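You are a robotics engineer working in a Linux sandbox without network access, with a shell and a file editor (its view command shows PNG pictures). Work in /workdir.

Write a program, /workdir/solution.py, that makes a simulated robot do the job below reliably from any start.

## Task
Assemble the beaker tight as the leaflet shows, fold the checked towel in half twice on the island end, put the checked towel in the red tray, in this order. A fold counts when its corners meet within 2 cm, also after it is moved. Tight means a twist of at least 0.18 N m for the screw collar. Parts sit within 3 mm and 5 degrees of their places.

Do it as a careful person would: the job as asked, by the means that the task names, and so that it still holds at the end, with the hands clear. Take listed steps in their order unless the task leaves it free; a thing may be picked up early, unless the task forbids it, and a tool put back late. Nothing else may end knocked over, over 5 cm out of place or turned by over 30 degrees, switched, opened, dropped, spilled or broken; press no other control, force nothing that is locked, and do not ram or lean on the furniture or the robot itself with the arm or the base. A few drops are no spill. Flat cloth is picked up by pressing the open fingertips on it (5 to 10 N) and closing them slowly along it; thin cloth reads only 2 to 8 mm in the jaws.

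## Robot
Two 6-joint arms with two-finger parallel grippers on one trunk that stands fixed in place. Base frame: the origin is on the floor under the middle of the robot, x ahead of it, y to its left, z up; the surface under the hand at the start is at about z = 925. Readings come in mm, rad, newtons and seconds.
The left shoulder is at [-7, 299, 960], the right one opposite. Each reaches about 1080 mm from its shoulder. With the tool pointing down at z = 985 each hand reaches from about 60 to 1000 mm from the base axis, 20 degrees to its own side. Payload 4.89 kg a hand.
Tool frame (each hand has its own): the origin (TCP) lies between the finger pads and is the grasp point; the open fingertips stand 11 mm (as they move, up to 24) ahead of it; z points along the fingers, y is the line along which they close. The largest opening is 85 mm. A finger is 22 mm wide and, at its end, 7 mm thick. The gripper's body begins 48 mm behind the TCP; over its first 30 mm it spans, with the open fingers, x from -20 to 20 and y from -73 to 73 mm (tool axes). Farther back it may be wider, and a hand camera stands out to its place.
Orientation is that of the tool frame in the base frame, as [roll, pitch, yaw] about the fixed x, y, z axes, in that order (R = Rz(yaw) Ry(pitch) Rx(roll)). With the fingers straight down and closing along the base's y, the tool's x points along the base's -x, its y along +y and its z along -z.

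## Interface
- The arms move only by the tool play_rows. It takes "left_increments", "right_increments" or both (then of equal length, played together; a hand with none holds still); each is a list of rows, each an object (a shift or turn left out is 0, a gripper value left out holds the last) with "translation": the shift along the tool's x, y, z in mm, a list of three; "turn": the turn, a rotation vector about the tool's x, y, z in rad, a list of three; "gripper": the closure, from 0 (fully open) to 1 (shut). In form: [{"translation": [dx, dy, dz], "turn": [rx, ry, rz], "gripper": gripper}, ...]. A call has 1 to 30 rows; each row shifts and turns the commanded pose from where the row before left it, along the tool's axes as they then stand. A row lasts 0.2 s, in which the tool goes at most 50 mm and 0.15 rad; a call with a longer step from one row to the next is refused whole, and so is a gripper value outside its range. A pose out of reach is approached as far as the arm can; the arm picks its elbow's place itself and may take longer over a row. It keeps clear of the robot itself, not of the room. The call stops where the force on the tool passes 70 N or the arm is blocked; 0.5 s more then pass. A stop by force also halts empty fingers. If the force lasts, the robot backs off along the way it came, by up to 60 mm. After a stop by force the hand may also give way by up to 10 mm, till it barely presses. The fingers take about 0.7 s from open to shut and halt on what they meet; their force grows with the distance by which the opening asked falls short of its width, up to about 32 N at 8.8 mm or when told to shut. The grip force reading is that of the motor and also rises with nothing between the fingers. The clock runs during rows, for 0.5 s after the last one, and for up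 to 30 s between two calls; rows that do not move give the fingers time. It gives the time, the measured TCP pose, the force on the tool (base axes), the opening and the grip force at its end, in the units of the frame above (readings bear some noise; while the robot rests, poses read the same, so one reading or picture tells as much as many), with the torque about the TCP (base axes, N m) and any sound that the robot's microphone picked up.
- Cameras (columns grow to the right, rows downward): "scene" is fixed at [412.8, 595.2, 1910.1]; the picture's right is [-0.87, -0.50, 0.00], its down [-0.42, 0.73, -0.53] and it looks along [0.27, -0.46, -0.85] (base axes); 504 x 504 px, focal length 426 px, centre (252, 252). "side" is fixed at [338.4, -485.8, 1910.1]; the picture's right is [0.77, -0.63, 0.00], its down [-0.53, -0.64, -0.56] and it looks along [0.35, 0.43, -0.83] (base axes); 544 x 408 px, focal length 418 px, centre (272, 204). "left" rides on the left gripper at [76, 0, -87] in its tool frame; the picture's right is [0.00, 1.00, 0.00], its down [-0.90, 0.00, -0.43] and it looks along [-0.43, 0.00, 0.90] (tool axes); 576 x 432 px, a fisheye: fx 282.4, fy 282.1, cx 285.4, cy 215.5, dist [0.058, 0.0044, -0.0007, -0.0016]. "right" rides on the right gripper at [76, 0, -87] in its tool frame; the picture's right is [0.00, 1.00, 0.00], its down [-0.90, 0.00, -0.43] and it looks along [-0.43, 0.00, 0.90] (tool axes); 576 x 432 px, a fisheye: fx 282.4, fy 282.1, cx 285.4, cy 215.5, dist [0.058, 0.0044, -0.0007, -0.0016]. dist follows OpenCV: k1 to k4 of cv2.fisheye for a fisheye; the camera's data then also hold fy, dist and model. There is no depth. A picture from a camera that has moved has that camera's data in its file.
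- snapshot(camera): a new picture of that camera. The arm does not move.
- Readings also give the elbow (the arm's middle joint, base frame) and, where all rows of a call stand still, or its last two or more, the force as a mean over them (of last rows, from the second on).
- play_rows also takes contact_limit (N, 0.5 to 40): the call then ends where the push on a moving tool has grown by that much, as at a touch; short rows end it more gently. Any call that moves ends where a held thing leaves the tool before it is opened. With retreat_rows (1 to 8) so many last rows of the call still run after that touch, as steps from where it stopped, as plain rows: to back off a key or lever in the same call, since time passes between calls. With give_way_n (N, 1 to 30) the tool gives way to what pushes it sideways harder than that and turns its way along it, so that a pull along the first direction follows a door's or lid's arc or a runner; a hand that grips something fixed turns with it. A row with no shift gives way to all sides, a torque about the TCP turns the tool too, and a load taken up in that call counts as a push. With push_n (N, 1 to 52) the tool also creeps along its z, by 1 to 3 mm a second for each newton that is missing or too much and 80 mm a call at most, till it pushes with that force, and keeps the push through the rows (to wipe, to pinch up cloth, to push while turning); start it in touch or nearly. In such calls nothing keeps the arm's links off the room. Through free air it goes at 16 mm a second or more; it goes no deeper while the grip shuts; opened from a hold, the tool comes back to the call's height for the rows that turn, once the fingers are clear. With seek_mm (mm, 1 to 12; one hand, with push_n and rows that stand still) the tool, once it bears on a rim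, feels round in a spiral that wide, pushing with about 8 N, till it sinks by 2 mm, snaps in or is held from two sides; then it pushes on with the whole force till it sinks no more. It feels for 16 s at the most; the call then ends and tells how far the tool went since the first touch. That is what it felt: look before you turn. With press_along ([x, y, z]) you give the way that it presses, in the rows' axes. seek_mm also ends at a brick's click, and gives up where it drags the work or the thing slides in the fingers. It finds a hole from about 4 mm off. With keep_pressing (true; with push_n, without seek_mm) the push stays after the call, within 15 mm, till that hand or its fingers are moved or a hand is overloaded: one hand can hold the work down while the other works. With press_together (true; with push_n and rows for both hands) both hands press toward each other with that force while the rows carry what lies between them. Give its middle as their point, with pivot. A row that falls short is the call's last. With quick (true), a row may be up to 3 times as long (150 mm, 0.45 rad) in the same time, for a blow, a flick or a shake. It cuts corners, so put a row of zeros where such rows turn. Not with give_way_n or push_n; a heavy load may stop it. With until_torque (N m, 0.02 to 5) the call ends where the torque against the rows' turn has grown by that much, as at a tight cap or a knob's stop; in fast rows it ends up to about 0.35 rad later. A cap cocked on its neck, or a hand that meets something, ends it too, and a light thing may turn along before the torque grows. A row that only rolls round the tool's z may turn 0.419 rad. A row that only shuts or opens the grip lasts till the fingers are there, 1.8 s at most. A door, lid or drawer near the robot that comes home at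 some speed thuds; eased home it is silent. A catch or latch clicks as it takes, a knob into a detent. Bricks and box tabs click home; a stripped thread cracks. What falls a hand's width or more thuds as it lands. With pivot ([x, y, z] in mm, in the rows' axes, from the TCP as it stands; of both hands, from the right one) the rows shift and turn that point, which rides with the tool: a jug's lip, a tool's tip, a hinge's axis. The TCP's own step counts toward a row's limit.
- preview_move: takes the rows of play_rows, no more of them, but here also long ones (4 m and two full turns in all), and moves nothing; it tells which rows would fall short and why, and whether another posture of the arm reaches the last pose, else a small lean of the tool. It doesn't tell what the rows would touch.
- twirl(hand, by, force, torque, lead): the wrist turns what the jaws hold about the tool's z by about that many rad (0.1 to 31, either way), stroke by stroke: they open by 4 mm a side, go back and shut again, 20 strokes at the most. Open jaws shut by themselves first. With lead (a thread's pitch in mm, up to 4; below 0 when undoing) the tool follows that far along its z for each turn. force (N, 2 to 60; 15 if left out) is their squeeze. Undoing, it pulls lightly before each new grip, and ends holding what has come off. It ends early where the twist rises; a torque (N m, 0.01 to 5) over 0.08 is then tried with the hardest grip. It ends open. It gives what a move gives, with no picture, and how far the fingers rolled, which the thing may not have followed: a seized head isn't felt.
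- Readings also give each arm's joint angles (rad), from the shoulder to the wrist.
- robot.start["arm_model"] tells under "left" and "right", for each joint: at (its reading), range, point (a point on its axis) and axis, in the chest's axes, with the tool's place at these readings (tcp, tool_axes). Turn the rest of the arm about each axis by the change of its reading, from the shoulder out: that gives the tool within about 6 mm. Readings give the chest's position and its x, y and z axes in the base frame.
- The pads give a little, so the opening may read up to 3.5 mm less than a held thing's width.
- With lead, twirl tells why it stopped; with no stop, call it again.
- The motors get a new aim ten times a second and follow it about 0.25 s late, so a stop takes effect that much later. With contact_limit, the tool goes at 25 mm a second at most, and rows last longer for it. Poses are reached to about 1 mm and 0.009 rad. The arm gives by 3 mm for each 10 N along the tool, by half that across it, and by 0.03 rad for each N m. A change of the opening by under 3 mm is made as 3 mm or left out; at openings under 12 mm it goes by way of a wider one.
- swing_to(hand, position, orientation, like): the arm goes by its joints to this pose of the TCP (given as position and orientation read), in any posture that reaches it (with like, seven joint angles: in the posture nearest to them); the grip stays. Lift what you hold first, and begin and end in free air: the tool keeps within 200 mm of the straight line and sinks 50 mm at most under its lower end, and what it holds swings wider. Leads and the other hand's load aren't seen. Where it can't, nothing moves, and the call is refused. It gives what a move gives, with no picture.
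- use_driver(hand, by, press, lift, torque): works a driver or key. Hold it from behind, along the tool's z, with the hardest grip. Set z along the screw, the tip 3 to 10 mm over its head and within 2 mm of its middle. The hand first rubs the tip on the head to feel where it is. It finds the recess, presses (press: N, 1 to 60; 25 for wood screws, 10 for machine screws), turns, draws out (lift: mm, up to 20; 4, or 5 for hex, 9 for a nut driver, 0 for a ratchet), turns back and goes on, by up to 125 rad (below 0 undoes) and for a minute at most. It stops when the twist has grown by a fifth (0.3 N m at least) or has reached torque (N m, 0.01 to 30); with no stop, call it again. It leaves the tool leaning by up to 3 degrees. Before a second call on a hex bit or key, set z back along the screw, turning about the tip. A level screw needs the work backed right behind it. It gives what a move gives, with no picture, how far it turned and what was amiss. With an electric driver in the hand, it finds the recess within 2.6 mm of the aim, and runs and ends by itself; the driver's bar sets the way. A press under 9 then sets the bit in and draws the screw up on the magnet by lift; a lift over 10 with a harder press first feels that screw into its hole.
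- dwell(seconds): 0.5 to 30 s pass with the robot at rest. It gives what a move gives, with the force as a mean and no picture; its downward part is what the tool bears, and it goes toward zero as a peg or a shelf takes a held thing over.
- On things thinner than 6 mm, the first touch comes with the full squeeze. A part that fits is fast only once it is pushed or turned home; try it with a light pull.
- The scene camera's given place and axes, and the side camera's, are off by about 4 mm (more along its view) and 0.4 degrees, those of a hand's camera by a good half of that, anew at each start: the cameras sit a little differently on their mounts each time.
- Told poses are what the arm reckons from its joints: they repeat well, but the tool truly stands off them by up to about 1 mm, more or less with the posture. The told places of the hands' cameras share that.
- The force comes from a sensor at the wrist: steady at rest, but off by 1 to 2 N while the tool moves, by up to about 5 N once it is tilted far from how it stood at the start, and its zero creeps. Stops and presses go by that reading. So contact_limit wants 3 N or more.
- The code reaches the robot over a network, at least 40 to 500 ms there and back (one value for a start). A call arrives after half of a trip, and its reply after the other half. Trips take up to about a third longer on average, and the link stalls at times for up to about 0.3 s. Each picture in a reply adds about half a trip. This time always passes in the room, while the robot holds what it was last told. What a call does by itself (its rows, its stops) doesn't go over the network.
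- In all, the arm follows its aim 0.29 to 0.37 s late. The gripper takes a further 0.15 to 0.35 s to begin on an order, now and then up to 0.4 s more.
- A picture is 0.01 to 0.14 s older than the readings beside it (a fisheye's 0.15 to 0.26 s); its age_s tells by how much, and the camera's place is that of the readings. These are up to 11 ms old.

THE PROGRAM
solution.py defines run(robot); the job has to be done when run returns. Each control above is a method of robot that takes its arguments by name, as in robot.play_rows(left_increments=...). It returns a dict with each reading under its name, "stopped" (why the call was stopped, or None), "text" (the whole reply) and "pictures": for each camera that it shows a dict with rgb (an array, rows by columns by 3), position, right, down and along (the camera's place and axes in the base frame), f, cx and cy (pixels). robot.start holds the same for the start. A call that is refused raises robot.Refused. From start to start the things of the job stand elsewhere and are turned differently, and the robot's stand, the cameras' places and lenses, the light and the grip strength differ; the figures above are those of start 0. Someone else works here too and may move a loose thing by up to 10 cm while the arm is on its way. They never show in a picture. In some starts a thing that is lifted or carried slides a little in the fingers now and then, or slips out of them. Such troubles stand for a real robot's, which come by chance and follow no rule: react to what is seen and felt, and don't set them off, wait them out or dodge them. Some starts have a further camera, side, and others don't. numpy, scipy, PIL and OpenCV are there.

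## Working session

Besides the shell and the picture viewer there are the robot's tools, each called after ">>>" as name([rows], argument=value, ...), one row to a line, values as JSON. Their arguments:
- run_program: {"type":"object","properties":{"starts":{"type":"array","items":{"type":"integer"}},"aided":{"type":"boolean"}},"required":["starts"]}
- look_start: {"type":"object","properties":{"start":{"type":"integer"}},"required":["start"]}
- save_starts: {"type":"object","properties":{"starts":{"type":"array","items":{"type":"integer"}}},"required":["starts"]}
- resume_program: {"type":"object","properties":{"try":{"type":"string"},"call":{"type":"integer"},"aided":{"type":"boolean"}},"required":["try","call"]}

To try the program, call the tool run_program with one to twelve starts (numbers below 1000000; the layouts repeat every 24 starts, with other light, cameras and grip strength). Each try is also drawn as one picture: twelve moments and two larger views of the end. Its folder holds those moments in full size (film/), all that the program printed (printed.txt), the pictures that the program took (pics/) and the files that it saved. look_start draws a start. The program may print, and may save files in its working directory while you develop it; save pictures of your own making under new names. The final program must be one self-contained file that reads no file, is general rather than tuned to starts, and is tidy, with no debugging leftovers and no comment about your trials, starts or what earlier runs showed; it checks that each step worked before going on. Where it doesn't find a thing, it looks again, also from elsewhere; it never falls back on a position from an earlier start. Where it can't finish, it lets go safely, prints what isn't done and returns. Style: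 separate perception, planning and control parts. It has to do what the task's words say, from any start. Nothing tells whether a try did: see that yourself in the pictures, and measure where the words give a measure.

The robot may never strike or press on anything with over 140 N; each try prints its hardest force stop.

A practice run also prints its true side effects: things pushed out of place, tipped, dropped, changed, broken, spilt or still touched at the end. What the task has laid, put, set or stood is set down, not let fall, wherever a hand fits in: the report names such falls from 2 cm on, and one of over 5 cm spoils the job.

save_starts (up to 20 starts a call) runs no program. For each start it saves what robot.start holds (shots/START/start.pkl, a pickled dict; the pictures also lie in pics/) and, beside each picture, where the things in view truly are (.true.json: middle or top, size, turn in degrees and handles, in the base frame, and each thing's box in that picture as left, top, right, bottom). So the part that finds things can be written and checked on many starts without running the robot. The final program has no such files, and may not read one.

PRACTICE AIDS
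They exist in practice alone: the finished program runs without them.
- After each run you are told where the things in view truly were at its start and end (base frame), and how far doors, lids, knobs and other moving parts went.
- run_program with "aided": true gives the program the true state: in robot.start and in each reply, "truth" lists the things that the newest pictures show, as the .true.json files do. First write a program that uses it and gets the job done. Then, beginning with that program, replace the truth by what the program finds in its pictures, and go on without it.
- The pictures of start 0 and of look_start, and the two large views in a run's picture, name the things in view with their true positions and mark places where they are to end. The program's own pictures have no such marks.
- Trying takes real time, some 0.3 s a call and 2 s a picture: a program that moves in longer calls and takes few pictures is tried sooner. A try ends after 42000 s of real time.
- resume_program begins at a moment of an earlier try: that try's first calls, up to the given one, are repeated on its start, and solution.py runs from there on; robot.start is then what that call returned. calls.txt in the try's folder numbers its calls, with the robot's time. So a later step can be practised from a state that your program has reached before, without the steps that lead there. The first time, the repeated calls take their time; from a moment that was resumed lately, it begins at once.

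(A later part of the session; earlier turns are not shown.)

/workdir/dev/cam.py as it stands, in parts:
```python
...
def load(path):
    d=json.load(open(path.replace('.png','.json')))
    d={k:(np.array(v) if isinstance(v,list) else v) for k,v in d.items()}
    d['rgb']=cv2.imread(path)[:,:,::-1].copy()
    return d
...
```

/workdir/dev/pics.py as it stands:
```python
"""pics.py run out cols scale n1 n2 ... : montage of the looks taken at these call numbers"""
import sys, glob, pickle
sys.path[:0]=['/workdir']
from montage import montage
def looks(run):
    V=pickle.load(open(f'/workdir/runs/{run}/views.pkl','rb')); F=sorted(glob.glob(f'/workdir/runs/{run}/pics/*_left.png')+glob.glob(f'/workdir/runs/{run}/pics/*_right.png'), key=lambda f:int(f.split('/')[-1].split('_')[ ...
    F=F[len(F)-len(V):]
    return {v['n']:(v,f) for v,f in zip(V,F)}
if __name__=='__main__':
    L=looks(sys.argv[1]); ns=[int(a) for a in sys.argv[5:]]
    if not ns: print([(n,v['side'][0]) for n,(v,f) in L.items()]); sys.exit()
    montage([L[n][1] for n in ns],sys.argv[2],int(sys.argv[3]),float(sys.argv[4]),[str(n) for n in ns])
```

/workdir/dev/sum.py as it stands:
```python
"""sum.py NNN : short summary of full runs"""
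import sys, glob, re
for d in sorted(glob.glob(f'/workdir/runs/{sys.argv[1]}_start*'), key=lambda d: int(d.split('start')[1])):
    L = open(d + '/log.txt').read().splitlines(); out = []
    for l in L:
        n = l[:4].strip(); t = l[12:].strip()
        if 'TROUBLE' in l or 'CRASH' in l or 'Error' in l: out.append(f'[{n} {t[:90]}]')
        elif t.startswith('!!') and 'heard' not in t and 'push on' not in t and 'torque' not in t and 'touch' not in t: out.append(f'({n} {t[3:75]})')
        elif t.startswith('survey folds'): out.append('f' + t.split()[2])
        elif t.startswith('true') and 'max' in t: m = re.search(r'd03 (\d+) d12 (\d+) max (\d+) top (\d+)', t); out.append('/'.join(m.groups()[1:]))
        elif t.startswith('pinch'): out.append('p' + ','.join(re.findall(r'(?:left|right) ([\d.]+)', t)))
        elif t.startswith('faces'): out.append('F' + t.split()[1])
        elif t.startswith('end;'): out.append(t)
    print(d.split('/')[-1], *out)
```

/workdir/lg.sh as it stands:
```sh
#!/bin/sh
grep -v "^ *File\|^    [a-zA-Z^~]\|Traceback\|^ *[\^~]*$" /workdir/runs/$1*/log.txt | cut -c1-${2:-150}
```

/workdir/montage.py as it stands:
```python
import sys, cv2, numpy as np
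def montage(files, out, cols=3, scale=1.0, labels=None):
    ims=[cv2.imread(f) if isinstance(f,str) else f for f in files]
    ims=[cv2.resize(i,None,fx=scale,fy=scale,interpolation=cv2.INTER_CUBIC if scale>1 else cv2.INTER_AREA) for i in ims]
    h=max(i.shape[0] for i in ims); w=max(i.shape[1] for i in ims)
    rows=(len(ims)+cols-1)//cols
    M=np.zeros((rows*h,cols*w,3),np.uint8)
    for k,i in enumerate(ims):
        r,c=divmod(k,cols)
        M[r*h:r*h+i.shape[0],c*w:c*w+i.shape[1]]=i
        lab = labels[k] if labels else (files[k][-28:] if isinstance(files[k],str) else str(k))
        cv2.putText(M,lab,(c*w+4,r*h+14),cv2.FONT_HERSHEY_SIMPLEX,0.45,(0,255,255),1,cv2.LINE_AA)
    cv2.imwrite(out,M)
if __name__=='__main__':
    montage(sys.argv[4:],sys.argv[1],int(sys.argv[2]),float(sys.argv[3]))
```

```bash
cd /workdir; python dev/sum.py 071 | cut -c1-1500
```

```text
071_start51 f0 300/508/939 p3.90,3.70 f1 11/418/936 p6.90 f2 7/8/940 (359 stopped in row 3 (left hand): the held thing left the tool; the commande) F5.30 f2 10/12/945 end; real s 1446.34
071_start52 [31 TROUBLE in take the fingers have missed the cup] f0 300/509/938 p4.40,3.50 f1 14/418/939 p6.80 f2 5/9/942 (410 stopped in row 3 (left hand): the held thing left the tool; the commande) F6.80 f2 4/8/946 end; real s 1488.29
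071_start53 f0 299/510/939 p4.00,3.60 f1 13/417/938 p7.20 f2 3/8/942 F4.90 f2 5/9/946 end; real s 1423.01
071_start54 [244 TROUBLE in close_cover a move was stopped: stopped in row 5 (right hand): the held thing l] [251 TROUBLE in close_cover the cover has slipped] [401 TROUBLE in fetch the cover cannot be taken as it lies] [467 TROUBLE in put_down a move was stopped: stopped in row 7 (right hand): the held thing left] [601 TROUBLE in put_down a move was stopped: stopped in row 30 (right hand): the held thing lef] [627 TROUBLE in take the fingers have missed the cover] [647 TROUBLE in take the fingers have missed the cover] [709 TROUBLE in put_down a move was stopped: stopped in row 22 (right hand): the held thing lef] [735 TROUBLE in take the fingers have missed the cover] [876 TROUBLE in fetch the cover cannot be taken as it lies] (943 stopped in row 27 (right hand): the held thing left the tool; the comman) [943 TROUBLE in put_down a move was stopped: stopped in row 27 (right hand): the held thing lef] f0 300/509/939 p3.60,2.40 f1 12/419/936 p6.90 f2 7/9/940 (1125 stopped in row 3 (left hand): the held thing left the tool; the commande) (1137 stopped in row 17 (left hand): the held thing left the tool; the command) F6.40 f2 9/12/946 end; real s 2851.20
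071_start55 f0 300/508/939 p4.00,4.00 f1 13/417/939 p7.60 f2 7/8/940 F6.80 f2 8/12/945 end; real s 1514.03
071_start56 [130 TROUBLE in take the fingers have missed the spout] f0 300/509/939 p3.10,3.10 f1 14/417/939 p5.90 f2 4/7/942 (423 stopped in row 17 (left hand): the held thing left the tool; the command) F5.90 f2 5/9/946 end; real s 1562.84
071_start57 f0 300/509/939 p3.50,3.50 f1 10/419/935 p6.30 f2 6/8/941 F5.20 [421 TROUBLE in survey the towel or the tray is not to be seen] end; real s 1609.04
071_start58 f0 300/509/939 p3.60,3.20 f1 8/419/933 p6.40 f2 5/7/941 (370 stopped in row 3 (left hand): the held thing left the tool; the commande) F6.40 f2 6/9/946 end; real s 1484.36
071_start59 f0 299/509/939 p3.60,3.20 f1 14/417/939 p6.00 f2 10/12/942 (378 stopped in row 17 (left hand): the held thing left the tool; the command) F4.40 f2 3/6/947 end; real s 1405.08
071_start60 [313 TROUBLE in close_cover the cover does not snap on] [442 TROUBLE in take the fingers have missed the cover] [481 TROUBLE in fetch the cover cannot be taken as it lies] [504 TROUBLE in fetch the cover cannot be taken as it lies] [553 TROUBLE in take the fingers have missed the cover] [606 TROUBLE in take the fingers have missed the cover] [628 TROUBLE in take the fingers have missed the cover] [664 TROUBLE in take the fingers have missed the cover] [684 TROUBLE in take the fingers have missed the cover] [708 TROUBLE in fetch the cover cannot be taken as it lies] [716 TROUBLE in fetch the cover cannot be taken as it lies] [739 TROUBLE in fetch the cover cannot be taken as it lies] [867 TROUBLE in take the fingers have missed the cover] [875 TROUBLE in fetch the cover cannot be taken as it lies] [882 TROUBLE in fetch the cover cannot be taken as it lies] [889 TROUBLE in fetch the cover cannot be taken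 as it lies] f0 300/508/939 p3.60,3.20 f1 11/416/937 p6.50 f2 5/9/942 F6.50 f2 3/6/945 end; real s 3036.62
071_start61 (256 stopped in row 1 (right hand): the held thing left the tool; the command) f0 300/508/939 p3.10,2.70 f1 11/417/936 p6.20 f2 4/7/941 (381 stopped in row 3 (left hand): the held thing left the tool; the commande) F6.60 f2 7/10/946 end; real s 1493.42
071_start72 (155 stopped in row 5 (right hand): the held thing left the tool; the command) [155 TROUBLE in fit a move was stopped: stopped in row 5 (right hand): the held thing left the ] [157 TROUBLE in fetch the screw collar has slipped] (178 stopped in row 10 (right hand): the held thing left the tool; the comman) [178 TROUBLE in fit a move was stopped: stopped in row 10 (right hand): the held thing left the] [180 TROUBLE in fetch the screw collar has slipped] [211 TROUBLE in fit a move was stopped: stopped in row 8 (right hand): the held thing left the ] [213 TROUBLE in fetch the screw collar has slipped] f0 300/508/939 p4.00,3.20 f1 14/417/937 p7.20 f2 10/12/940 (471 stopped in row 3 (left hand): the held thing left the tool; the commande) F4.30 f2 10/13/946 end; real s 1652.59
```

```bash
cd /workdir && ./lg.sh 071_start57 190 | tail -42
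```

```text
 286  537.5   corner [548.7 283.5] -> [549.  284.1] err [0.  0.1 1. ]
 290  543.9     balance 2.87 1.10 9.30 -0.69 1.10 10.40
 292  548.6 pinch right 3.50 [ 582.  -109.3    1.4] left 3.50 [588.7 265.    1.6]
 293  550.3   carry 2.80 [ 574.7 -114.4   23.7] 2.80 [581.1 269.5  23.9]
 295  558.1   carry 2.80 [ 311.1 -112.1   20.4] 2.80 [317.1 273.3  21.7]
 296  562.2   carry 2.80 [ 442.2 -113.1  114.2] 2.80 [448.4 270.4 115.1]
 300  564.4   corner [ 571.2 -132. ] -> [ 570.9 -133.9] err [0.9 0.1 1. ]
 300  564.4   corner [578.  287.2] -> [575.3 285.3] err [-0.7  2.3  1. ]
 301  568.7   carry 2.80 [ 528.8 -115.1    8.7] 2.80 [530.  268.    7.5]
 311  588.2   tray [300.6 217.8] err [-5.1 -6. ]
 311  588.2 survey folds 1 [[422, -132], [570, -132], [570, 286], [422, 283]] size [148.5 416.4] fill 0.99 stray 0 whole True 7.00
 311  588.2     true [570, 284, 926] [[0, 1, 2], [0, -413, 9], [0, -418, 0]] d03 2 d12 10 max 419 top 935.0
 311  588.2 == CHECK towel
 317  600.8   corner [ 570.2 -132.2] -> [ 571.7 -132. ] err [1.7 2.  6. ]
 321  607.2     balance -2.36 1.70 9.20
 323  612.0 pinch left 6.30 [501.1 -90.2   1.6]
 324  613.9   carry 4.50 [499.3 -95.9  35.6]
 325  616.3   carry 4.50 [ 501.8 -156.9   34.1]
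 326  621.7   carry 4.50 [498.3  29.4 164.7]
 328  622.6   corner [566.3 216.4] -> [569.  220.7] err [-1.  -0.3  6. ]
 329  628.8   carry 4.50 [501.5 178.9  13.2]
 340  650.3   tray [303.3 213.4] err [-4.1 -2.4]
 340  650.3 survey folds 2 [[422, 16], [578, 15], [569, 223], [422, 221]] size [151.7 207.4] fill 1.00 stray 0 whole True 7.00
 340  650.3     true [570, 221, 926] [[1, 2, 2], [1, 1, 3], [-2, -1, 8]] d03 3 d12 6 max 8 top 941.0
 340  650.3 == CHECK towel
 353  678.1 edge 272.50
 356  685.3   towel 2 [[423, 13], [576, 13], [571, 224], [423, 221]] size [150.1 209.4] fill 1.00 stray 0 whole True
 364  705.7   slide [498.3 117.9 935.5] [360.5   5.  935.5]
 367  709.3   towel 2 [[321, -119], [491, 1], [406, 128], [236, 4]] size [209.2 151.2] fill 1.00 stray 0 whole False
 367  709.3 at edge 272.00 [236.    3.8 933. ] true [237, 6, 917] [[-1, -1, 2], [-1, 0, 4], [1, 0, 14]] d03 2 d12 10 max 14 top 940.0
 376  731.4 faces 5.20 [2.8 1.4 7.8]
 377  733.0   carry 4.50 [268.6   3.6  25.3]
 378  739.2   carry 4.50 [459.6   3.7 289.7]
 381  746.8   tray [294.  210.9] err [-1.3 -1. ]
 383  756.7   carry 4.90 [604.5 469.8  14.2]
 397  783.8   tray None err None
 403  793.5   tray None err None
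 409  803.1   tray None err None
 415  812.1   tray None err None
 421  821.5   tray None err None
 421  821.5 TROUBLE in survey the towel or the tray is not to be seen
 428  845.5 end; real s 1609.04
```

```bash
cd /workdir && cat dev/pv.py; ls runs/071_start57/ runs/071_start57/film | head -40; sed -n '376,392p' runs/071_start57/calls.txt | cut -c1-200; python dev/pv.py 071_start57:381,394,397 s=0.9
```

```text
"""pv.py run:n run:n ... [c=3] [s=1]: whole looks by call number -> v/a.png"""
import sys, glob; sys.path[:0]=['/workdir','/workdir/dev']
from pics import looks; from montage import montage
F=[];N=[];c=3;s=1.0
for a in sys.argv[1:]:
    if a[:2]=='c=': c=int(a[2:]); continue
    if a[:2]=='s=': s=float(a[2:]); continue
    r,_,ix=a.partition(':'); r=glob.glob(f'/workdir/runs/{r}*')[0].split('/')[-1]
    L=looks(r); ns=[min(L,key=lambda k:abs(k-int(i))) for i in ix.split(',')]
    F+=[L[n][1] for n in ns]; N+=[f'{r[:3]}/{r[9:]}:{n}' for n in ns]
montage(F,'/workdir/v/a.png',c,s,N)
runs/071_start57/:
calls.txt
check.pkl
film
film.png
log.txt
pics
printed.txt
solution.py
views.pkl

runs/071_start57/film:
00_0s.png
01_26s.png
02_67s.png
03_101s.png
04_146s.png
05_190s.png
06_268s.png
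07_339s.png
08_476s.png
09_587s.png
10_770s.png
11_846s.png
376 731.4 s play_rows
377 733.0 s play_rows
378 739.2 s play_rows
379 745.8 s play_rows
380 746.8 s play_rows
381 746.8 s snapshot
382 753.7 s play_rows
383 756.7 s play_rows
384 758.0 s play_rows
385 760.6 s play_rows
386 762.3 s play_rows
387 763.8 s play_rows
388 767.8 s play_rows
389 770.0 s play_rows
390 772.3 s play_rows
391 774.5 s play_rows
392 778.3 s play_rows
```

View /workdir/v/a.png

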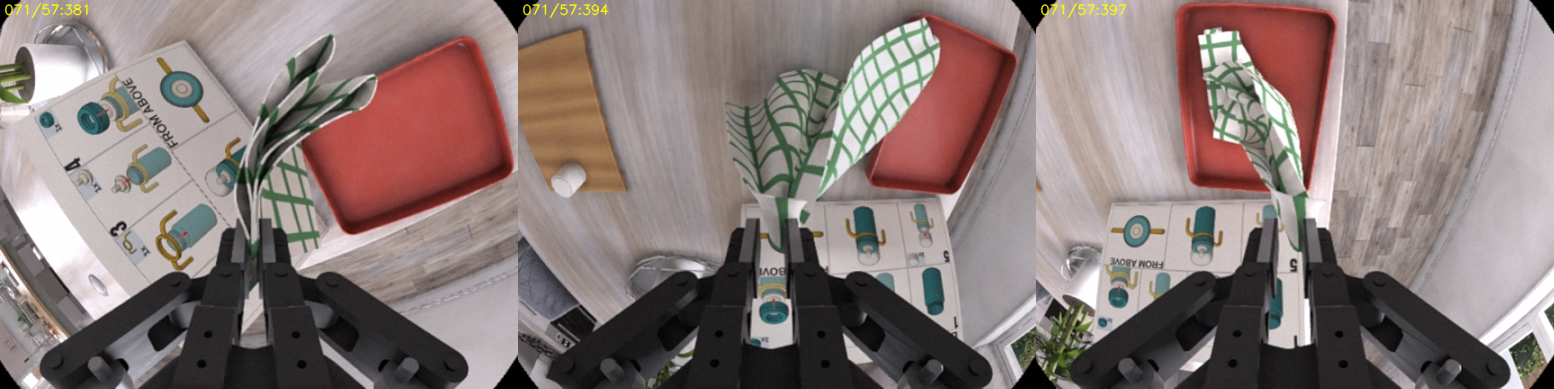

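```bash
cd /workdir && python - <<'EOF'
from PIL import Image
import numpy as np
a=Image.open('runs/071_start57/film/10_770s.png'); print(a.size)
im=Image.open('runs/071_start57/pics/'+sorted(__import__('os').listdir('runs/071_start57/pics'))[-1].replace('.json','.png')); print(im.size)
import pickle
V=pickle.load(open('runs/071_start57/views.pkl','rb'))
for v in V:
    if v['n']>=367: 
        t=v['truth']['checked towel']; print(v['n'],v['side'],v['tool'][0].round(),v['opening'],np.array(t['own_corners']).astype(int).tolist())
L=[Image.open('runs/071_start57/film/10_770s.png').convert('RGB')]
from sys import path; path[:0]=['/workdir','/workdir/dev']
from pics import looks
K=looks('071_start57')
c=Image.open(K[394][1]).convert('RGB').crop((200,200,380,380)).resize((720,720),Image.BICUBIC)
W=Image.new('RGB',(L[0].width+720,max(720,L[0].height))); W.paste(L[0],(0,0)); W.paste(c,(L[0].width,0)); W.save('v/a.png')
EOF
```

```text
(640, 400)
(576, 432)
367 left [ 331.  -35. 1094.] 85.0 [[236, 5, 919], [236, 6, 921], [238, 6, 931], [237, 6, 917]]
381 left [ 774.  335. 1236.] 4.5 [[770, 339, 1249], [772, 339, 1249], [773, 337, 1247], [771, 339, 1246]]
394 left [ 654.  127. 1235.] 12.9 [[559, 374, 930], [666, 57, 946], [637, 144, 1211], [526, 331, 949]]
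397 left [ 655.  468. 1236.] 12.9 [[559, 372, 930], [723, 390, 962], [638, 485, 1211], [567, 343, 948]]
400 left [ 593.  112. 1237.] 12.9 [[563, 367, 946], [596, 77, 939], [576, 130, 1212], [590, 323, 940]]
403 left [ 595.  451. 1235.] 12.9 [[574, 397, 930], [569, 356, 957], [578, 468, 1210], [564, 371, 941]]
406 left [ 749.   98. 1230.] 12.9 [[636, 349, 940], [772, 59, 935], [735, 114, 1198], [657, 276, 926]]
409 left [ 795.  437. 1238.] 12.9 [[642, 347, 930], [866, 353, 963], [777, 454, 1208], [721, 325, 933]]
412 left [ 753.  128. 1229.] 12.9 [[647, 353, 930], [770, 92, 934], [739, 145, 1198], [707, 314, 940]]
415 left [ 800.  468. 1236.] 12.9 [[648, 342, 930], [874, 396, 960], [782, 485, 1205], [714, 328, 960]]
418 right [ 751. -102. 1228.] 30.1 [[648, 342, 930], [874, 395, 960], [782, 485, 1205], [715, 328, 960]]
421 left [ 801.  235. 1236.] 12.9 [[649, 345, 930], [817, 263, 937], [782, 251, 1205], [659, 336, 937]]
```

View /workdir/v/a.png

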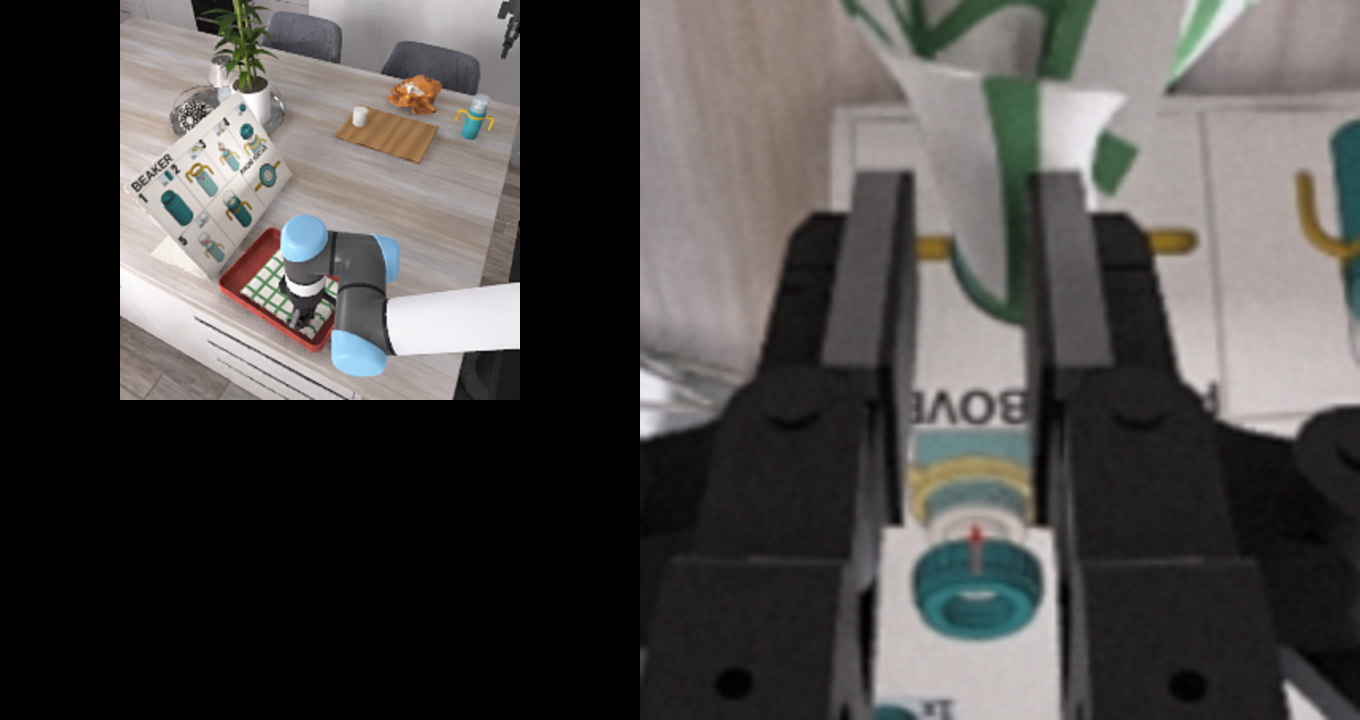

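```bash
cd /workdir && ./lg.sh 071_start60 170 | awk '$1>=255 && $1<=560' | grep -v "follow\|twist" | head -90
```

```text
 258  462.6   lowered 1.44
 260  465.7   released; Fz -0.40
 267  473.4   support cover 0.29 err [ 5.1  1.5 -1.6] truetilt 9
 282  505.8   search cup [ 442.1 -380.2 1038.3] tilt 0 0.11 0.02 err [-3.9 -1.2  6.8] truetilt 0
 291  519.5   search cup [ 444.7 -378.6 1030.1] tilt 0 0.44 0.44 err [-1.3  0.4 -1.4] truetilt 0
 298  536.0   search cup [ 369.  -351.   948.6] tilt 93 0.05 0.05 err [-25.7  13.  -26.2] truetilt 0
 307  550.1   search cup [ 443.8 -378.  1033. ] tilt 0 0.54 0.54 err [-2.2  1.   1.5] truetilt 0
 313  561.1   search cup [ 444.9 -376.2 1036.5] tilt 0 0.41 0.39 err [-1.1  2.8  5. ] truetilt 0
 313  561.1 TROUBLE in close_cover the cover does not snap on
 320  575.7   search cover [ 602.8 -406.6  951.7] tilt 92 0.31 0.31 err [ 154.9  -25.  -101.4] truetilt 36
 329  593.0   search cover [ 720.7 -173.6  951.9] tilt 98 0.40 0.40 err [301.1 227.2 -98.9] truetilt 36
 336  609.4   search cover [687.4  11.8 953.6] tilt 85 0.51 0.49 err [ 261.3  369.9 -102.5] truetilt 36
 343  624.9   search cover [652.5  62.6 957.2] tilt 86 0.36 0.36 err [226.3 420.6 -98.1] truetilt 36
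 350  640.1   search cover [779.4  99.  928.1] tilt 175 0.35 0.35 err [ 354.3  477.4 -103.9] truetilt 36
 359  656.7   search cover [621.9  19.1 926.4] tilt 169 0.34 0.34 err [ 193.8  402.8 -106.1] truetilt 36
 366  673.0   search cover [809.  -38.2 925.3] tilt 171 0.33 0.33 err [ 386.3  341.9 -107. ] truetilt 36
 372  686.3   search cover [676.9 152.5 954.7] tilt 91 0.43 0.43 err [272.9 530.8 -98.7] truetilt 36
 378  698.7   search cover [656.7 271.3 953.4] tilt 88 0.44 0.44 err [ 229.9  629.4 -101.5] truetilt 36
 387  714.9   search cover [586.8  61.2 954.7] tilt 84 0.38 0.38 err [ 182.7  440.6 -101.5] truetilt 36
 394  731.3   search cover [775.1 127.2 954. ] tilt 91 0.41 0.41 err [348.6 485.2 -99.8] truetilt 36
 400  743.9   search cover [722.3 270.  954.1] tilt 89 0.39 0.39 err [ 296.7  628.  -100.4] truetilt 36
 406  754.0   search cover [863.2 154.1 952.2] tilt 91 0.41 0.41 err [ 454.1  520.1 -101.5] truetilt 36
 416  774.6   search cover [ 630.  -423.4  952.1] tilt 96 0.41 0.41 err [225.7 -45.6 -99.7] truetilt 36
 423  790.4   search cover [ 705.8 -509.9  955.3] tilt 87 0.40 0.40 err [ 263.5 -144.6 -100. ] truetilt 36
 430  805.8   search cover [ 685.5 -519.2  928.7] tilt 174 0.42 0.42 err [ 260.5 -137.1 -103.4] truetilt 36
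 435  816.8   support cover 0.24 err [ 260.4 -137.3 -102.1] truetilt 36
 442  828.6 TROUBLE in take the fingers have missed the cover
 451  849.5   search cover [ 688.7 -510.3  955.9] tilt 91 0.36 0.36 err [ 241.4 -135.8  -97.8] truetilt 36
 460  864.7   search cover [ 593.5 -631.9  927. ] tilt 171 0.33 0.33 err [ 167.3 -255.2 -105.2] truetilt 36
 467  883.2   search cover [ 685.1 -461.3  923.1] tilt 179 0.42 0.42 err [ 258.6  -81.3 -108.9] truetilt 36
 474  896.9   search cover [ 696.6 -546.3  951.4] tilt 89 0.44 0.44 err [ 254.9 -150.9 -103. ] truetilt 36
 481  912.4   search cover [ 658.7 -501.9  950.5] tilt 90 0.46 0.46 err [ 248.4 -137.3 -103.4] truetilt 36
 481  912.4 TROUBLE in fetch the cover cannot be taken as it lies
 488  930.2   search cover [ 667.8 -538.1  954.7] tilt 87 0.41 0.41 err [ 257.2 -142.5 -100.5] truetilt 36
 497  946.5   search cover [ 670.5 -540.1  954.1] tilt 91 0.43 0.43 err [ 250.7 -139.   -99.6] truetilt 36
 504  961.7   search cover [ 658.9 -502.3  950. ] tilt 90 0.44 0.44 err [ 248.1 -138.1 -103.8] truetilt 36
 504  961.7 TROUBLE in fetch the cover cannot be taken as it lies
 512  980.5   search cover [ 672.3 -541.6  956.3] tilt 85 0.41 0.41 err [ 257.  -142.5  -99.8] truetilt 36
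 521  996.9   search cover [ 668.8 -537.8  952.7] tilt 90 0.43 0.43 err [ 250.5 -137.3 -101.2] truetilt 36
 528 1011.8   search cover [ 545.5 -506.5  923.1] tilt 178 0.41 0.41 err [ 118.9 -127.1 -108.9] truetilt 36
 534 1025.4   search cover [ 663.6 -513.7  927.2] tilt 176 0.41 0.41 err [ 239.  -134.4 -104.9] truetilt 36
 541 1040.4   search cover [ 680.1 -526.3  926.9] tilt 173 0.43 0.43 err [ 254.8 -143.7 -105.3] truetilt 36
 546 1049.3   support cover 0.28 err [ 254.7 -143.5 -104.7] truetilt 36
 553 1064.6 TROUBLE in take the fingers have missed the cover
```

```bash
cd /workdir && cat dev/src/c1_grips.py; cat dev/src/b2_parts.py
```

```text
class Scene:
    """What is known of the things on the island."""

    def __init__(self):
        self.poses = {}
        self.fitted, self.misses = [], []
        self.board = self.tray = None
        self.clutter = np.zeros((0, 3))

    def standing(self, cup):
        """The pose of an upright cup, set to the height of what it stands on."""
        return Pose(at_height(cup.p, CUP.height + (BOARD_TOP if self.board.outside(cup.p) < 0 else TABLE)))

    def note(self, shape, pose):
        """Note where a shape is. The cup takes its parts along, as long as it stands."""
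        if shape is CUP:
            if pose.axis[2] > 0.999:
                pose = self.standing(pose)
            else:
                self.fitted.clear()
            for part in self.fitted:
                self.poses[part] = self.poses[part].shifted(pose.p - self.poses[CUP].p)
        self.poses[shape] = pose

    def seat(self, shape, R=np.eye(3)):
        return Pose(self.poses[CUP].p + SEATS[shape] * Z, R)

    def on_cup(self, shape, pose=None):
        pose = pose or self.poses.get(shape)
        return shape in SEATS and CUP in self.poses and pose is not None and norm(pose.p - self.seat(shape).p) < 35

    def merit(self, shape, pose, support):
        """A pose counts for less where the shape would lean, float over the island or be sunk into it."""
        points = pose(shape.points)
        floating = points[:, 2].min() - self.floor(pose(shape.middle), 3) - RING_ON_POST * (shape is RING)
        sunk = (self.floor(points, -5) - points[:, 2]).max() - 1
        gap = 0 if self.on_cup(shape, pose) else max(floating, sunk)
        leaning = shape.round and 0.13 < angle_between(pose.axis, Z) < 0.8
        return support - np.clip(0.04 * (gap - 3), 0, 0.25) - 0.08 * leaning

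    def likeliest(self, shape, fits):
        return max(fits, key=lambda fit: self.merit(shape, *fit), default=(None, 0.0))

    def others(self, *shapes):
        return [(shape, pose) for shape, pose in self.poses.items() if shape not in shapes]

    def hiding(self, shape):
        """The known things that may hide a shape: not those of the beaker, where it lies on top of that."""
        return self.others(shape, CUP, *self.fitted) if self.on_cup(shape) else self.others(shape)

    def obstacles(self, *ignored):
        points = [pose(shape.points * [share, share, 1]) for shape, pose in self.others(*ignored)
                  for share in ((1, 0.5) if shape.round else (1,))]
        return np.vstack([self.clutter, *points])

    def floor(self, points, margin=5):
        return np.where(self.board.outside(points) < margin, BOARD_TOP, TABLE + 1)

    def free_spot(self, room, *ignored):
        """A place on the bare island with so much room around it, if possible before the board's right corner."""
        wish = at_height(self.board.corners[0] - 110 * X - 10 * Y, TABLE)
        spots, obstacles = grid(wish, 240, 15), self.obstacles(*ignored)[:, :2]
        spots = spots[(spots[:, 0] > wish[0] - 20) & (spots[:, 1] > wish[1] - 125)]
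        gaps = np.minimum(norm(spots[:, None, :2] - obstacles).min(axis=1), self.board.outside(spots) + 30)
        return spots[np.argmin(norm(spots - wish) + 10 * np.maximum(room - gaps, 0))]


@dataclass
class Grip:
    """A way to hold a shape: the tool's pose in the shape's frame as it closes, and once the pads have righted it."""
    tool: Pose
    held: Pose
    width: float
    opening: float
    cost: float


def pads_at(point, approach, closing, width):
    """The tool pose that has the point between the pads, 8 mm behind their tips."""
    return Pose(point + (8 - tip_ahead(width)) * approach, np.c_[np.cross(closing, approach), closing, approach])


def skewed(tool, point, turn):
    return Pose(point, turned(turn)) @ Pose(-point) @ tool


ROUND_GRIPS = {CUP: (55.8, 48), SPOUT: (14.5, 16), COLLAR: (58, 17.5), COVER: (56, 30)}


def round_grips(shape):
    width, deepest = ROUND_GRIPS[shape]
    for turn in np.linspace(-np.pi, np.pi, 24, endpoint=False):
        for pitch in (0, -0.22, 0.22, -0.45, 0.45):
            for less in (0, 3):
                depth = deepest - less - 8 * np.cos(pitch) - 9 * abs(np.sin(pitch))
                tool = pads_at(-depth * Z, turned(pitch * heading(turn)) @ -Z, heading(turn), width)
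                for spare in (22, 12):
                    yield Grip(tool, tool, width, width + spare, 3 * abs(pitch) + 0.2 * less + 0.4 * (spare < 20))


def handle_grips():
    """The ring by the bend of a handle; the pads turn the handle into their own plane."""
    for side in (-1, 1):
        bend = np.array([side * 50, 0, -4.5])
        for closing, pitch, depth in product((Y, -Y), (0, 0.25, 0.5), (17, 12, 7)):
            held = pads_at(bend - depth * Z, turned(side * pitch * Y) @ -Z, closing, 9)
            camera_outside = held.R[0, 0] * side > 0
            for skew in (0, -0.2, 0.2, -0.4, 0.4):
                yield Grip(skewed(held, bend, skew * X), held, 9, 24 + 30 * abs(skew),
                           1.5 * pitch + 0.08 * (17 - depth) + 2 * abs(skew) + 0.5 * camera_outside)


def girth_grips():
    """The ring across its band, between the handles."""
    for turn in np.radians([90, 70, 110, -90, -70, -110]):
        for pitch in (0, -0.2, 0.2, -0.4, 0.4, -0.6, 0.6):
            tool = pads_at(-3 * Z, turned(pitch * heading(turn)) @ -Z, heading(turn), 60)
            for spare in (20, 12):
                yield Grip(tool, tool, 60, 60 + spare, 2.5 + 1.5 * abs(pitch) + abs(np.cos(turn)) + 0.4 * (spare < 20))


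def band_grips():
    """The ring by the flat faces of its band: good enough to move it, though not to fit it."""
    turns = np.radians([50, 70, 90, 110, 130, -50, -70, -90, -110, -130])
    for turn, closing, pitch, skew in product(turns, (Z, -Z), (0, -0.35, 0.35), (0, -0.2, 0.2, -0.4, 0.4)):
        point = 27 * heading(turn) - 4.25 * Z
        held = pads_at(point, -heading(turn + pitch), closing, 8.5)
        yield Grip(skewed(held, point, skew * np.cross(Z, heading(turn))), held, 8.5, 28,
                   abs(pitch) + abs(np.cos(turn)) + 4 * abs(skew))


# Where a toppled shape can be gripped: its width there, the place, and what speaks against it.
WAISTS = {CUP: [(55.5, -50 * Z, 0), (55.5, -34 * Z, 0.2), (55.5, -68 * Z, 0.2)],
          RING: [(9, side * 56.5 * X - 34 * Z, 0) for side in (-1, 1)],
          SPOUT: [(14.5, -9 * Z, 0), (45, -31 * Z, 0.5)], COLLAR: [(58, -16 * Z, 0)], COVER: [(56, -29 * Z, 0)]}


def waist_grips(shape, pose):
    """Grips on a toppled shape that close level, so that the hand can tip it back about the line of closing."""
    if not shape.round:
        lines = [pose.R[:, 0]]
    elif abs(pose.axis[2]) < 0.97:
        lines = [unit(np.cross(Z, pose.axis))]
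    else:
        lines = [heading(turn) for turn in np.arange(0, np.pi, 0.4)]
    slants = np.arange(-1.2, 1.25, 0.1)
    for (width, point, cost), line, sign, slant, deeper in product(WAISTS[shape], lines, (1, -1), slants, (5, 0)):
        approach = turned(slant * line) @ unit(line[2] * line - Z)
        tool = pose.inverse() @ pads_at(pose(point) + deeper * approach, approach, sign * line, width)
        if min(clearance(backed_off(tool, back), width + 14, shape.points) for back in (0, 15)) > 2.5:
            yield Grip(tool, tool, width, width + 14, cost + 0.3 * (deeper == 0))


def grips_for(shape):
    return [*handle_grips(), *girth_grips()] if shape is RING else list(round_grips(shape))


def backed_off(tool, distance):
    return tool.shifted(-distance * tool.axis)


def clearance(tool, opening, obstacles):
    """The gap between the gripper, with its camera, and the nearest of the points."""
    local = tool.inverse()(obstacles[norm(obstacles - tool.p) < 170])
    gap, tip = opening / 2, tip_ahead(opening)
    local[:, 1] = np.abs(local[:, 1])
    blocks = [([-11, gap, -30], [11, gap + 7, tip + 2]), ([-8, gap, -30], [8, gap + 13, tip - 7]),
              ([-16, gap - 1, -40], [16, gap + 18, tip - 39]), ([-20, 0, -160], [20, 0.4 * gap + 52, -44]),
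              ([-42, 0, -160], [100, 42, -62])]
    return min(norm(np.maximum(np.maximum(low - local, local - high), 0)).min(initial=99)
               for low, high in np.array(blocks))


def height_over_floor(tool, grip, scene):
    points = tool(hand_points(grip.opening, grip.width))
    return (points[:, 2] - scene.floor(points)).min()


def lean_of(tool):
    return angle_between(tool.axis, -Z)


def grip_cost(grip, tool, scene, obstacles, most_lean=1.1):
    """How awkward a grip is with the tool in that pose; infinite where it would touch something or keeps missing."""
    misses = sum(norm(miss.p - tool.p) < 15 and norm(rotvec(miss.R.T @ tool.R)) < 0.35 for miss in scene.misses)
    if misses > 1 or lean_of(tool) > most_lean or height_over_floor(tool, grip, scene) < 0.8:
        return np.inf
    gap = min(clearance(backed_off(tool, back), grip.opening, obstacles) for back in (0, 25))
    crowded = (max(0, 14 - gap) / 7) ** 2 if gap > 1.5 else np.inf
    return grip.cost + 0.7 * lean_of(tool) + crowded + 0.15 * (1 + tool.R[0, 0]) + 2 * misses


def cheapest_first(options, cost):
    return [option for price, option in sorted(((cost(one), one) for one in options), key=lambda pair: pair[0]) if price < np.inf]


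def workable(tool, arm, obstacles):
    return arm.reaches(tool, backed_off(tool, 70), tool.shifted(70 * Z), obstacles=obstacles)


def choose_grip(shape, pose, grips, scene, arm):
    obstacles = scene.obstacles(shape)
    grips = cheapest_first(grips, lambda grip: grip_cost(grip, pose @ grip.tool, scene, obstacles))
    return next((grip for grip in grips if workable(pose @ grip.tool, arm, obstacles)), None)


def resting(shape, R, spot):
    """The pose in which a shape so turned rests with its middle over a spot."""
    return Pose(spot - at_height(R @ shape.middle, (shape.points @ R[2]).min()), R)


def restings(shape, R, spot):
    """Such poses all round the upright, the least turned ones first."""
    turns = sorted(np.linspace(-np.pi, np.pi, 16, endpoint=False), key=abs)
    return [resting(shape, turned(turn * Z) @ R, spot) for turn in turns]


def turning(shape, pose, spot, scene, arm):
    """A grip on the ring's band, and a pose to lay it down in, turned so that it can then be taken by a handle."""
    grip = shape is RING and choose_grip(shape, pose, band_grips(), scene, arm)
    for new in restings(shape, pose.R, spot) if grip else []:
        if workable(new @ grip.held, arm, scene.obstacles(shape)) and choose_grip(shape, new, grips_for(shape), scene, arm):
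            return grip, new
    return None


def righting(shape, pose, spot, scene, arm):
    """A grip on a toppled shape, and a pose to put it down in: as nearly upright as can be, or else just as it lies."""
    obstacles, options = scene.obstacles(shape), []
    for grip in waist_grips(shape, pose):
        tool = pose @ grip.tool
        cost = grip_cost(grip, tool, scene, obstacles, 1.25)
        for turn in np.arange(-2.4, 2.45, 0.1) if cost < np.inf else []:
            new = resting(shape, turned(turn * tool.R[:, 1]) @ pose.R, spot)
            tilt, leans = angle_between(new.axis, Z), np.array([lean_of(tool), lean_of(new @ grip.tool)])
            better = tilt < min(1.6, angle_between(pose.axis, Z) - 0.5)
            if leans[1] < 1.25 and (better or abs(turn) < 0.05):
                options.append((cost + (5 * tilt if better else 20) + leans @ leans, grip, new))
    for _, grip, new in cheapest_first(options, lambda option: option[0]):
        if height_over_floor(new @ grip.tool, grip, scene) > 3 and workable(pose @ grip.tool, arm, obstacles):
            for laid in restings(shape, new.R, spot):
                tool = laid @ grip.tool
                if grip_cost(grip, tool, scene, obstacles, 1.25) < 3 and workable(tool, arm, obstacles):
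                    return grip, laid
    return None


def upright_turns(shape, held, tool):
    """Upright orientations for a held shape, those first that need the least turning of the tool."""
    if shape is RING:
        options = [turned(turn * Z) for turn in (0, np.pi, 0.5, -0.5, np.pi - 0.5, np.pi + 0.5)]
        return sorted(options, key=lambda R: (abs(R[0, 1]) > 0.1, (R @ held.R.T)[0, 0]))
    upright = turn_onto((tool @ held).axis, Z) @ tool.R @ held.R
    options = [turned(turn * Z) @ upright for turn in np.linspace(-np.pi, np.pi, 16, endpoint=False)]
    return sorted(options, key=lambda R: (R @ held.R.T)[0, 0])


def hooking(seat, mouth, low):
    """Poses that bring a part in slantwise: its low side passes the rim, draws the cup into line, and it is righted.

    mouth is the radius (below 0 for a plug), how deep that edge lies under the part's top, and how far it goes in.
    """
    radius, depth, entry = mouth
    edge = seat.p + (entry - depth) * Z + abs(radius) * low
    slant = Pose(edge, turned(0.15 * np.cross(Z, low))) @ Pose(-edge) @ seat.shifted(entry * Z)
    out = np.sign(radius) * low
    return (slant.shifted(3.5 * out + 3 * Z), slant.shifted(3.5 * out - 5 * Z),
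            slant.shifted(-1.2 * out), seat.shifted(entry * Z - 1.2 * out))


def cruising_height(start, goal, body, obstacles):
    """The TCP's height that takes a body, given as points in the tool frame, over all that lies between two poses."""
    spanned = np.vstack([body @ start.toward(goal, share).R.T for share in np.linspace(0, 1, 5)])
    way, offsets = (goal.p - start.p)[:2], obstacles[:, :2] - start.p[:2]
    aside = norm(offsets - np.outer(np.clip(offsets @ way / (way @ way + 1e-9), 0, 1), way))
    return obstacles[aside < norm(spanned[:, :2]).max() + 15, 2].max(initial=BOARD_TOP) + 18 - spanned[:, 2].min()


def looking_at(target, yaw, distance, mount, arm, pitch=0.0, above=0.07):
    """A tool pose within reach from which the camera has the target by that angle above the picture's middle."""
    sight = mount.R @ unit([0, -np.tan(above), 1])
    for share, more in [(1, 0), (1, 0.15), (0.7, 0.3), (0.4, 0.45), (0, 0.6)]:
        R = pointing_down(share * yaw, pitch + more)
        tool = Pose(target - R @ (distance * sight + mount.p), R)
        if arm.reaches(tool, tool.shifted(20 * Z)):
            return tool
    raise Trouble('a place that has to be looked at is out of reach')


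def edges_in(view, shape, pose, spacing=3.0):
    edge = outline(view, shape, pose, spacing)
    if not shape.hole:
        return edge
    rim = hole_rim(view, shape, pose)
    return Outline(*(np.vstack(pair) for pair in zip(vars(edge).values(), vars(rim).values())))


def grid(centre, radius, step):
    run = np.arange(-(radius // step), radius // step + 1) * step
    return box(run, run, [0]) + centre


def peaks(scores, places, count, apart):
    """The indices of the best places, no two of them close together."""
    scores, best = scores.copy(), []
    while len(best) < count and scores.max() > 0:
        best.append(scores.argmax())
        scores[norm(places - places[best[-1]]) < apart] = 0
    return best


class Finder:
    """Finds the pose of one shape in a set of views; what the other known things cover is left out."""

    def __init__(self, shape, views, others=()):
        self.shape = shape
        self.sights = [(view, view.tint(shape.tint),
                        view.sees([*others, *(load for load in view.carried if load[0] is not shape)])) for view in views]

    def scan(self, R, places):
        """For each place of the shape's origin: how much more like the shape it looks just inside than outside."""
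        middle = places.mean(axis=0)
        total, seen_share = np.zeros(len(places)), np.zeros(len(places))
        for view, tint, seen in self.sights:
            ahead = (middle - view.camera.p) @ view.camera.R
            if ahead[2] < 0.3 * norm(ahead):
                continue
            scale = view.focal[0] / norm(ahead)
            edge = outline(view, self.shape, Pose(middle, R), (5 if self.shape.round else 8) * scale)
            uv = view.project(np.float32(edge.points) + np.float32(places - middle)[:, None])
            gap = np.float32(2.5 * scale * edge.outward)
            visible = sample(seen, uv)
            total += np.mean(visible * np.tanh(sample(tint, uv - gap) - sample(tint, uv + gap)), axis=1)
            seen_share += visible.mean(axis=1)
        return total / (seen_share + 0.2 * len(self.sights))

    def refine(self, pose, shift=6.0, turn=0.25, reaches=(4, 3, 2, 1.5, 1, 1)):
        spread = np.r_[np.broadcast_to(shift, 3), np.broadcast_to(turn, 3)]
        return align(lambda at: [(*sight, edges_in(sight[0], self.shape, at)) for sight in self.sights],
                     pose, spread, reaches, self.shape.middle)

    def settled(self, pose):
        """Refine a pose; a round thing that stands nearly upright is taken to stand upright."""
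        pose, support = self.refine(pose)
        if self.shape.round and angle_between(pose.axis, Z) < 0.13:
            upright = Pose(pose(self.shape.middle) - self.shape.middle)
            return self.refine(upright, 3.0, 1e-4, (2, 1, 1))
        return pose, support

    def postures(self, tilts):
        for tilt in np.radians(tilts):
            level = abs(np.sin(tilt)) < 0.01
            if self.shape.round:
                turns = np.linspace(0, 2 * np.pi, 1 if level else 8 if tilt < 1 else 24, endpoint=False)
            else:
                turns = np.arange(0, np.pi if level else 2 * np.pi, np.pi / 14)
            yield from (turned(turn * Z) @ turned(tilt * X) for turn in turns)

    def likely_places(self, centre, radius, floors):
        """A few places on the island where the shape's middle may be."""
        if self.shape.tint in ('teal', 'yellow'):
            places = np.vstack([grid(at_height(centre, z), radius + 40, 5) for z in floors[0] + np.arange(10, 90, 15)])
            looks = [(sample(cv2.GaussianBlur(tint * seen, (0, 0), 2), uv), sample(seen, uv))
                     for view, tint, seen in self.sights for uv in [view.project(places)]]
            hits, visible = np.moveaxis(np.array(looks), 1, 0)
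            agreed = np.where(visible > 0.5, hits, 2).min(axis=0) * (visible.sum(axis=0) > min(1.5, len(hits) - 0.5))
            side = int(np.sqrt(len(places) / 6))
            scores = ndimage.gaussian_filter(agreed.reshape(6, side, side).max(axis=0), 2 if self.shape.round else 5)
            places = places[:side * side]
            return places[peaks(scores.ravel() - 0.25 * scores.max() - 0.01, places, 3, 45)]
        tiles = grid(at_height(centre, self.shape.height), radius + 55, 114)
        places = [grid(tile + floor * Z, 56, 3.5) for tile in tiles for floor in floors]
        scores, places = np.concatenate([self.scan(np.eye(3), tile) for tile in places]), np.vstack(places)
        return places[peaks(scores, places, 5, 25)]

    def guess(self, R, spot, floors):
        """The best pose near a spot for the shape so turned, with its score."""
        lift = -(self.shape.points @ R[2]).min() * Z - at_height(R @ self.shape.middle, 0)
        around = (12, 3) if self.shape.round and R[2, 2] > 0.7 else (28, 4)
        places = np.vstack([grid(at_height(spot, floor) + lift, *around) for floor in floors])
        scores = self.scan(R, places)
        return Pose(places[scores.argmax()], R), scores.max()

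    def search(self, centre, radius, floors, toppled=False):
        """Poses within about that radius, each with its support, for a shape that rests at one of the given heights."""
        spots, fits = self.likely_places(centre, radius, floors), []
        for tilts in [self.shape.tilts] + [[tilt] for tilt in self.shape.toppled if toppled]:
            guesses = [self.guess(R, spot, floors) for spot in spots for R in self.postures(tilts)]
            fits += [self.settled(pose) for pose, _ in sorted(guesses, key=lambda guess: -guess[1])[:4]]
        return fits

    def follow(self, pose, rises=(0,)):
        """Such poses for a shape that should still be about where it was, or higher by one of the rises."""
        layers = [grid(pose.p + rise * Z, 8, 2) for rise in rises]
        return [self.settled(Pose(places[self.scan(pose.R, places).argmax()], pose.R)) for places in layers]

    def support(self, pose):
        """The share of the shape's outline that the views confirm within a few mm of a pose."""
        found, support = self.refine(pose, [2.5, 2.5, 0.5], 1e-4, (4, 3, 2, 1))
        return support if norm(found.p - pose.p) < 5 else 0.0

    def refine_held(self, pose, tool):
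        """The pose of a thing between the pads: it can only have slid down and swung in their plane."""
        across = tool.R[:, 1]
        down = unit(across[2] * across - Z)
        offset = Pose(pose(self.shape.middle), np.c_[np.cross(across, down), across, down]).inverse() @ pose
        spread = [0.1, 0.3, 4, 1e-4, 0.02, 1e-4] if self.shape.round else [2, 1, 2, 0.05, 0.05, 0.05]

        def fit(slide, swing):
            guess = tool @ Pose(np.zeros(3), turned(swing * Y)) @ tool.inverse() @ pose.shifted(slide * down)
            centre, support = align(lambda at: [(*sight, edges_in(sight[0], self.shape, at @ offset)) for sight in self.sights],
                                    guess @ offset.inverse(), spread, (4, 3, 2, 1.5, 1, 1))
            return centre @ offset, support

        plain = max((fit(slide, 0) for slide in (0, 4, 8, 12)), key=lambda found: found[1])
        if plain[1] > 0.55:
            return plain
        swung = max((fit(slide, swing) for slide in (0, 5, 10) for swing in (-0.08, 0.08, -0.18, 0.18, -0.3, 0.3)),
                    key=lambda found: found[1])
        return swung if swung[1] > plain[1] + 0.15 else plain
```

```bash
cd /workdir && ./lg.sh 071_start60 170 | awk '$1>=215 && $1<=268' ; ./lg.sh 071_start54 170 | awk '$1>=215 && $1<=300';  python dev/pv.py 071_start60:243,250,254,267,282,291 s=0.8
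```

```text
 219  402.8   !! stopped in row 5 (right hand): the torque grew by the amount asked; the commanded pose is 
 219  402.8     twist -0.03 z 1053.90
 221  406.4     twist 0.18 z 1053.70
 222  407.8     twist 0.29 z 1053.60
 223  409.1     twist 0.31 z 1053.60
 226  415.5 == CHECK tighten 
 233  426.9   follow cover [ 705.8 -308.5  979.9] tilt 0 0.78 0.78 err [-0.2 -0.5 -1.1] truetilt 0
 233  426.9   search cover [ 705.8 -308.6  979.9] tilt 0 0.78 0.78 err [-0.2 -0.6 -1.1] truetilt 0
 238  435.6   support cover 0.72 err [-0.1 -0.5 -0.6] truetilt 0
 246  445.9   held cover 0.71 moved [ 0.1  0.1 -0. ] [-0.   0.6  0. ] err [-0.8  0.5 -1. ] truetilt 0
 246  445.9 take cover opening 55.60 lean 0.35 Fz 0.00
 248  447.0   held cover 0.68 moved [ 0.1  0.  -0. ] [0.  0.7 0. ] err [-0.8  0.4 -1. ] truetilt 0
 251  452.6   held cover 0.66 moved [ 0.   0.1 -0.1] [-0.   0.3  0. ] err [-0.   0.3 -1. ] truetilt 0
 251  452.6   support cup 0.61 err [-0.5  0.3  0.5] truetilt 0
 254  456.9   held cover 0.57 moved [-0.   0.2  3.6] [-0.   0.2  0. ] err [-0.4  0.9 -4.4] truetilt 0
 254  456.9   support cup 0.30 err [-0.5  0.3  0.5] truetilt 0
 258  462.6   lowered 1.44
 260  465.7   released; Fz -0.40
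 267  473.4   support cover 0.29 err [ 5.1  1.5 -1.6] truetilt 9
 215  388.4     twist 0.33 z 1053.70
 218  394.7 == CHECK tighten 
 225  405.1   follow cover [ 739.9 -498.9  981.1] tilt 0 0.72 0.72 err [0.9 0.1 0.1] truetilt 0
 225  405.1   search cover [ 739.9 -498.8  981.1] tilt 0 0.72 0.72 err [0.9 0.2 0.1] truetilt 0
 230  413.8   support cover 0.60 err [0.7 0.1 0.1] truetilt 0
 238  423.3   held cover 0.70 moved [ 0.  -0.3 -0.1] [-0.   0.9 -0. ] err [ 0.7 -0.1  0.4] truetilt 0
 238  423.3 take cover opening 55.60 lean 0.24 Fz -0.40
 240  424.4   held cover 0.69 moved [ 0.  -0.3 -0.1] [-0.   0.8 -0. ] err [ 0.7 -0.1  0.4] truetilt 0
 243  430.3   held cover 0.67 moved [-0.  -0.2  4. ] [ 0.  -1.3  0. ] err [ 0.3  0.  -3.6] truetilt 0
 243  430.3   support cup 0.63 err [-0.1 -0.3  0.5] truetilt 0
 244  430.3   !! stopped in row 5 (right hand): the held thing left the tool; the commanded pose is now the heard: thud, thud
 244  432.0 TROUBLE in close_cover a move was stopped: stopped in row 5 (right hand): the held thing left the tool; the commanded pose is now the measured one
 246  433.0   held cover 0.21 moved [-0.   0.1 10.5] [-0.  -0.9 -0. ] err [-62.  -50.1 147.3] truetilt 180
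 248  434.2   held cover 0.21 moved [-0.   0.1 -0.2] [-0.  -0.7 -0. ] err [-62.  -49.9 147.6] truetilt 180
 251  437.6   held cover 0.09 moved [ 0.  -0.1 13.2] [ 0.   0.3 -0. ] err [-62.5  33.8 159.3] truetilt 180
 251  437.6 TROUBLE in close_cover the cover has slipped
 258  447.3   follow cover [ 424.2 -444.4  966.7] tilt 0 0.07 0.07 err [-65.8  40.6  -2.3] truetilt 180
 258  447.3   search cover [ 488.  -485.   926.6] tilt 177 0.73 0.73 err [-0.8  0.1  1.6] truetilt 180
 265  462.5   follow cover [ 488.2 -483.8  927.7] tilt 177 0.69 0.69 err [-0.8  0.7  2.7] truetilt 180
 265  462.5   search cover [ 489.  -483.9  927.4] tilt 178 0.68 0.68 err [-0.5  0.7  2.4] truetilt 180
 270  475.1   support cover 0.49 err [-0.7  0.6  1.9] truetilt 180
 278  485.1   held cover 0.39 moved [0.7 0.2 0.7] [-0.  -0.8  0. ] err [-0.5  0.9  1.1] truetilt 180
 278  485.1 take cover opening 54.70 lean 44.12 Fz 1.80
 282  497.2   held cover 0.26 moved [ 1.1  0.1 -0.4] [ 0.  -0.5 -0. ] err [ 1.5 -1.3  0.8] truetilt 67
 286  502.9   lowered -1.57
 288  505.9   released; Fz -2.40
 288  505.9 put down [ 428.3 -361.   969.6] tilt 63
 295  520.1   follow cover [ 420.8 -351.7  968. ] tilt 63 0.08 0.08 err [ 29.  -28.3  11.1] truetilt 180
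 295  520.1   search cover [ 406.2 -337.2  927. ] tilt 179 0.63 0.63 err [ 0.  -0.5  2. ] truetilt 180
```

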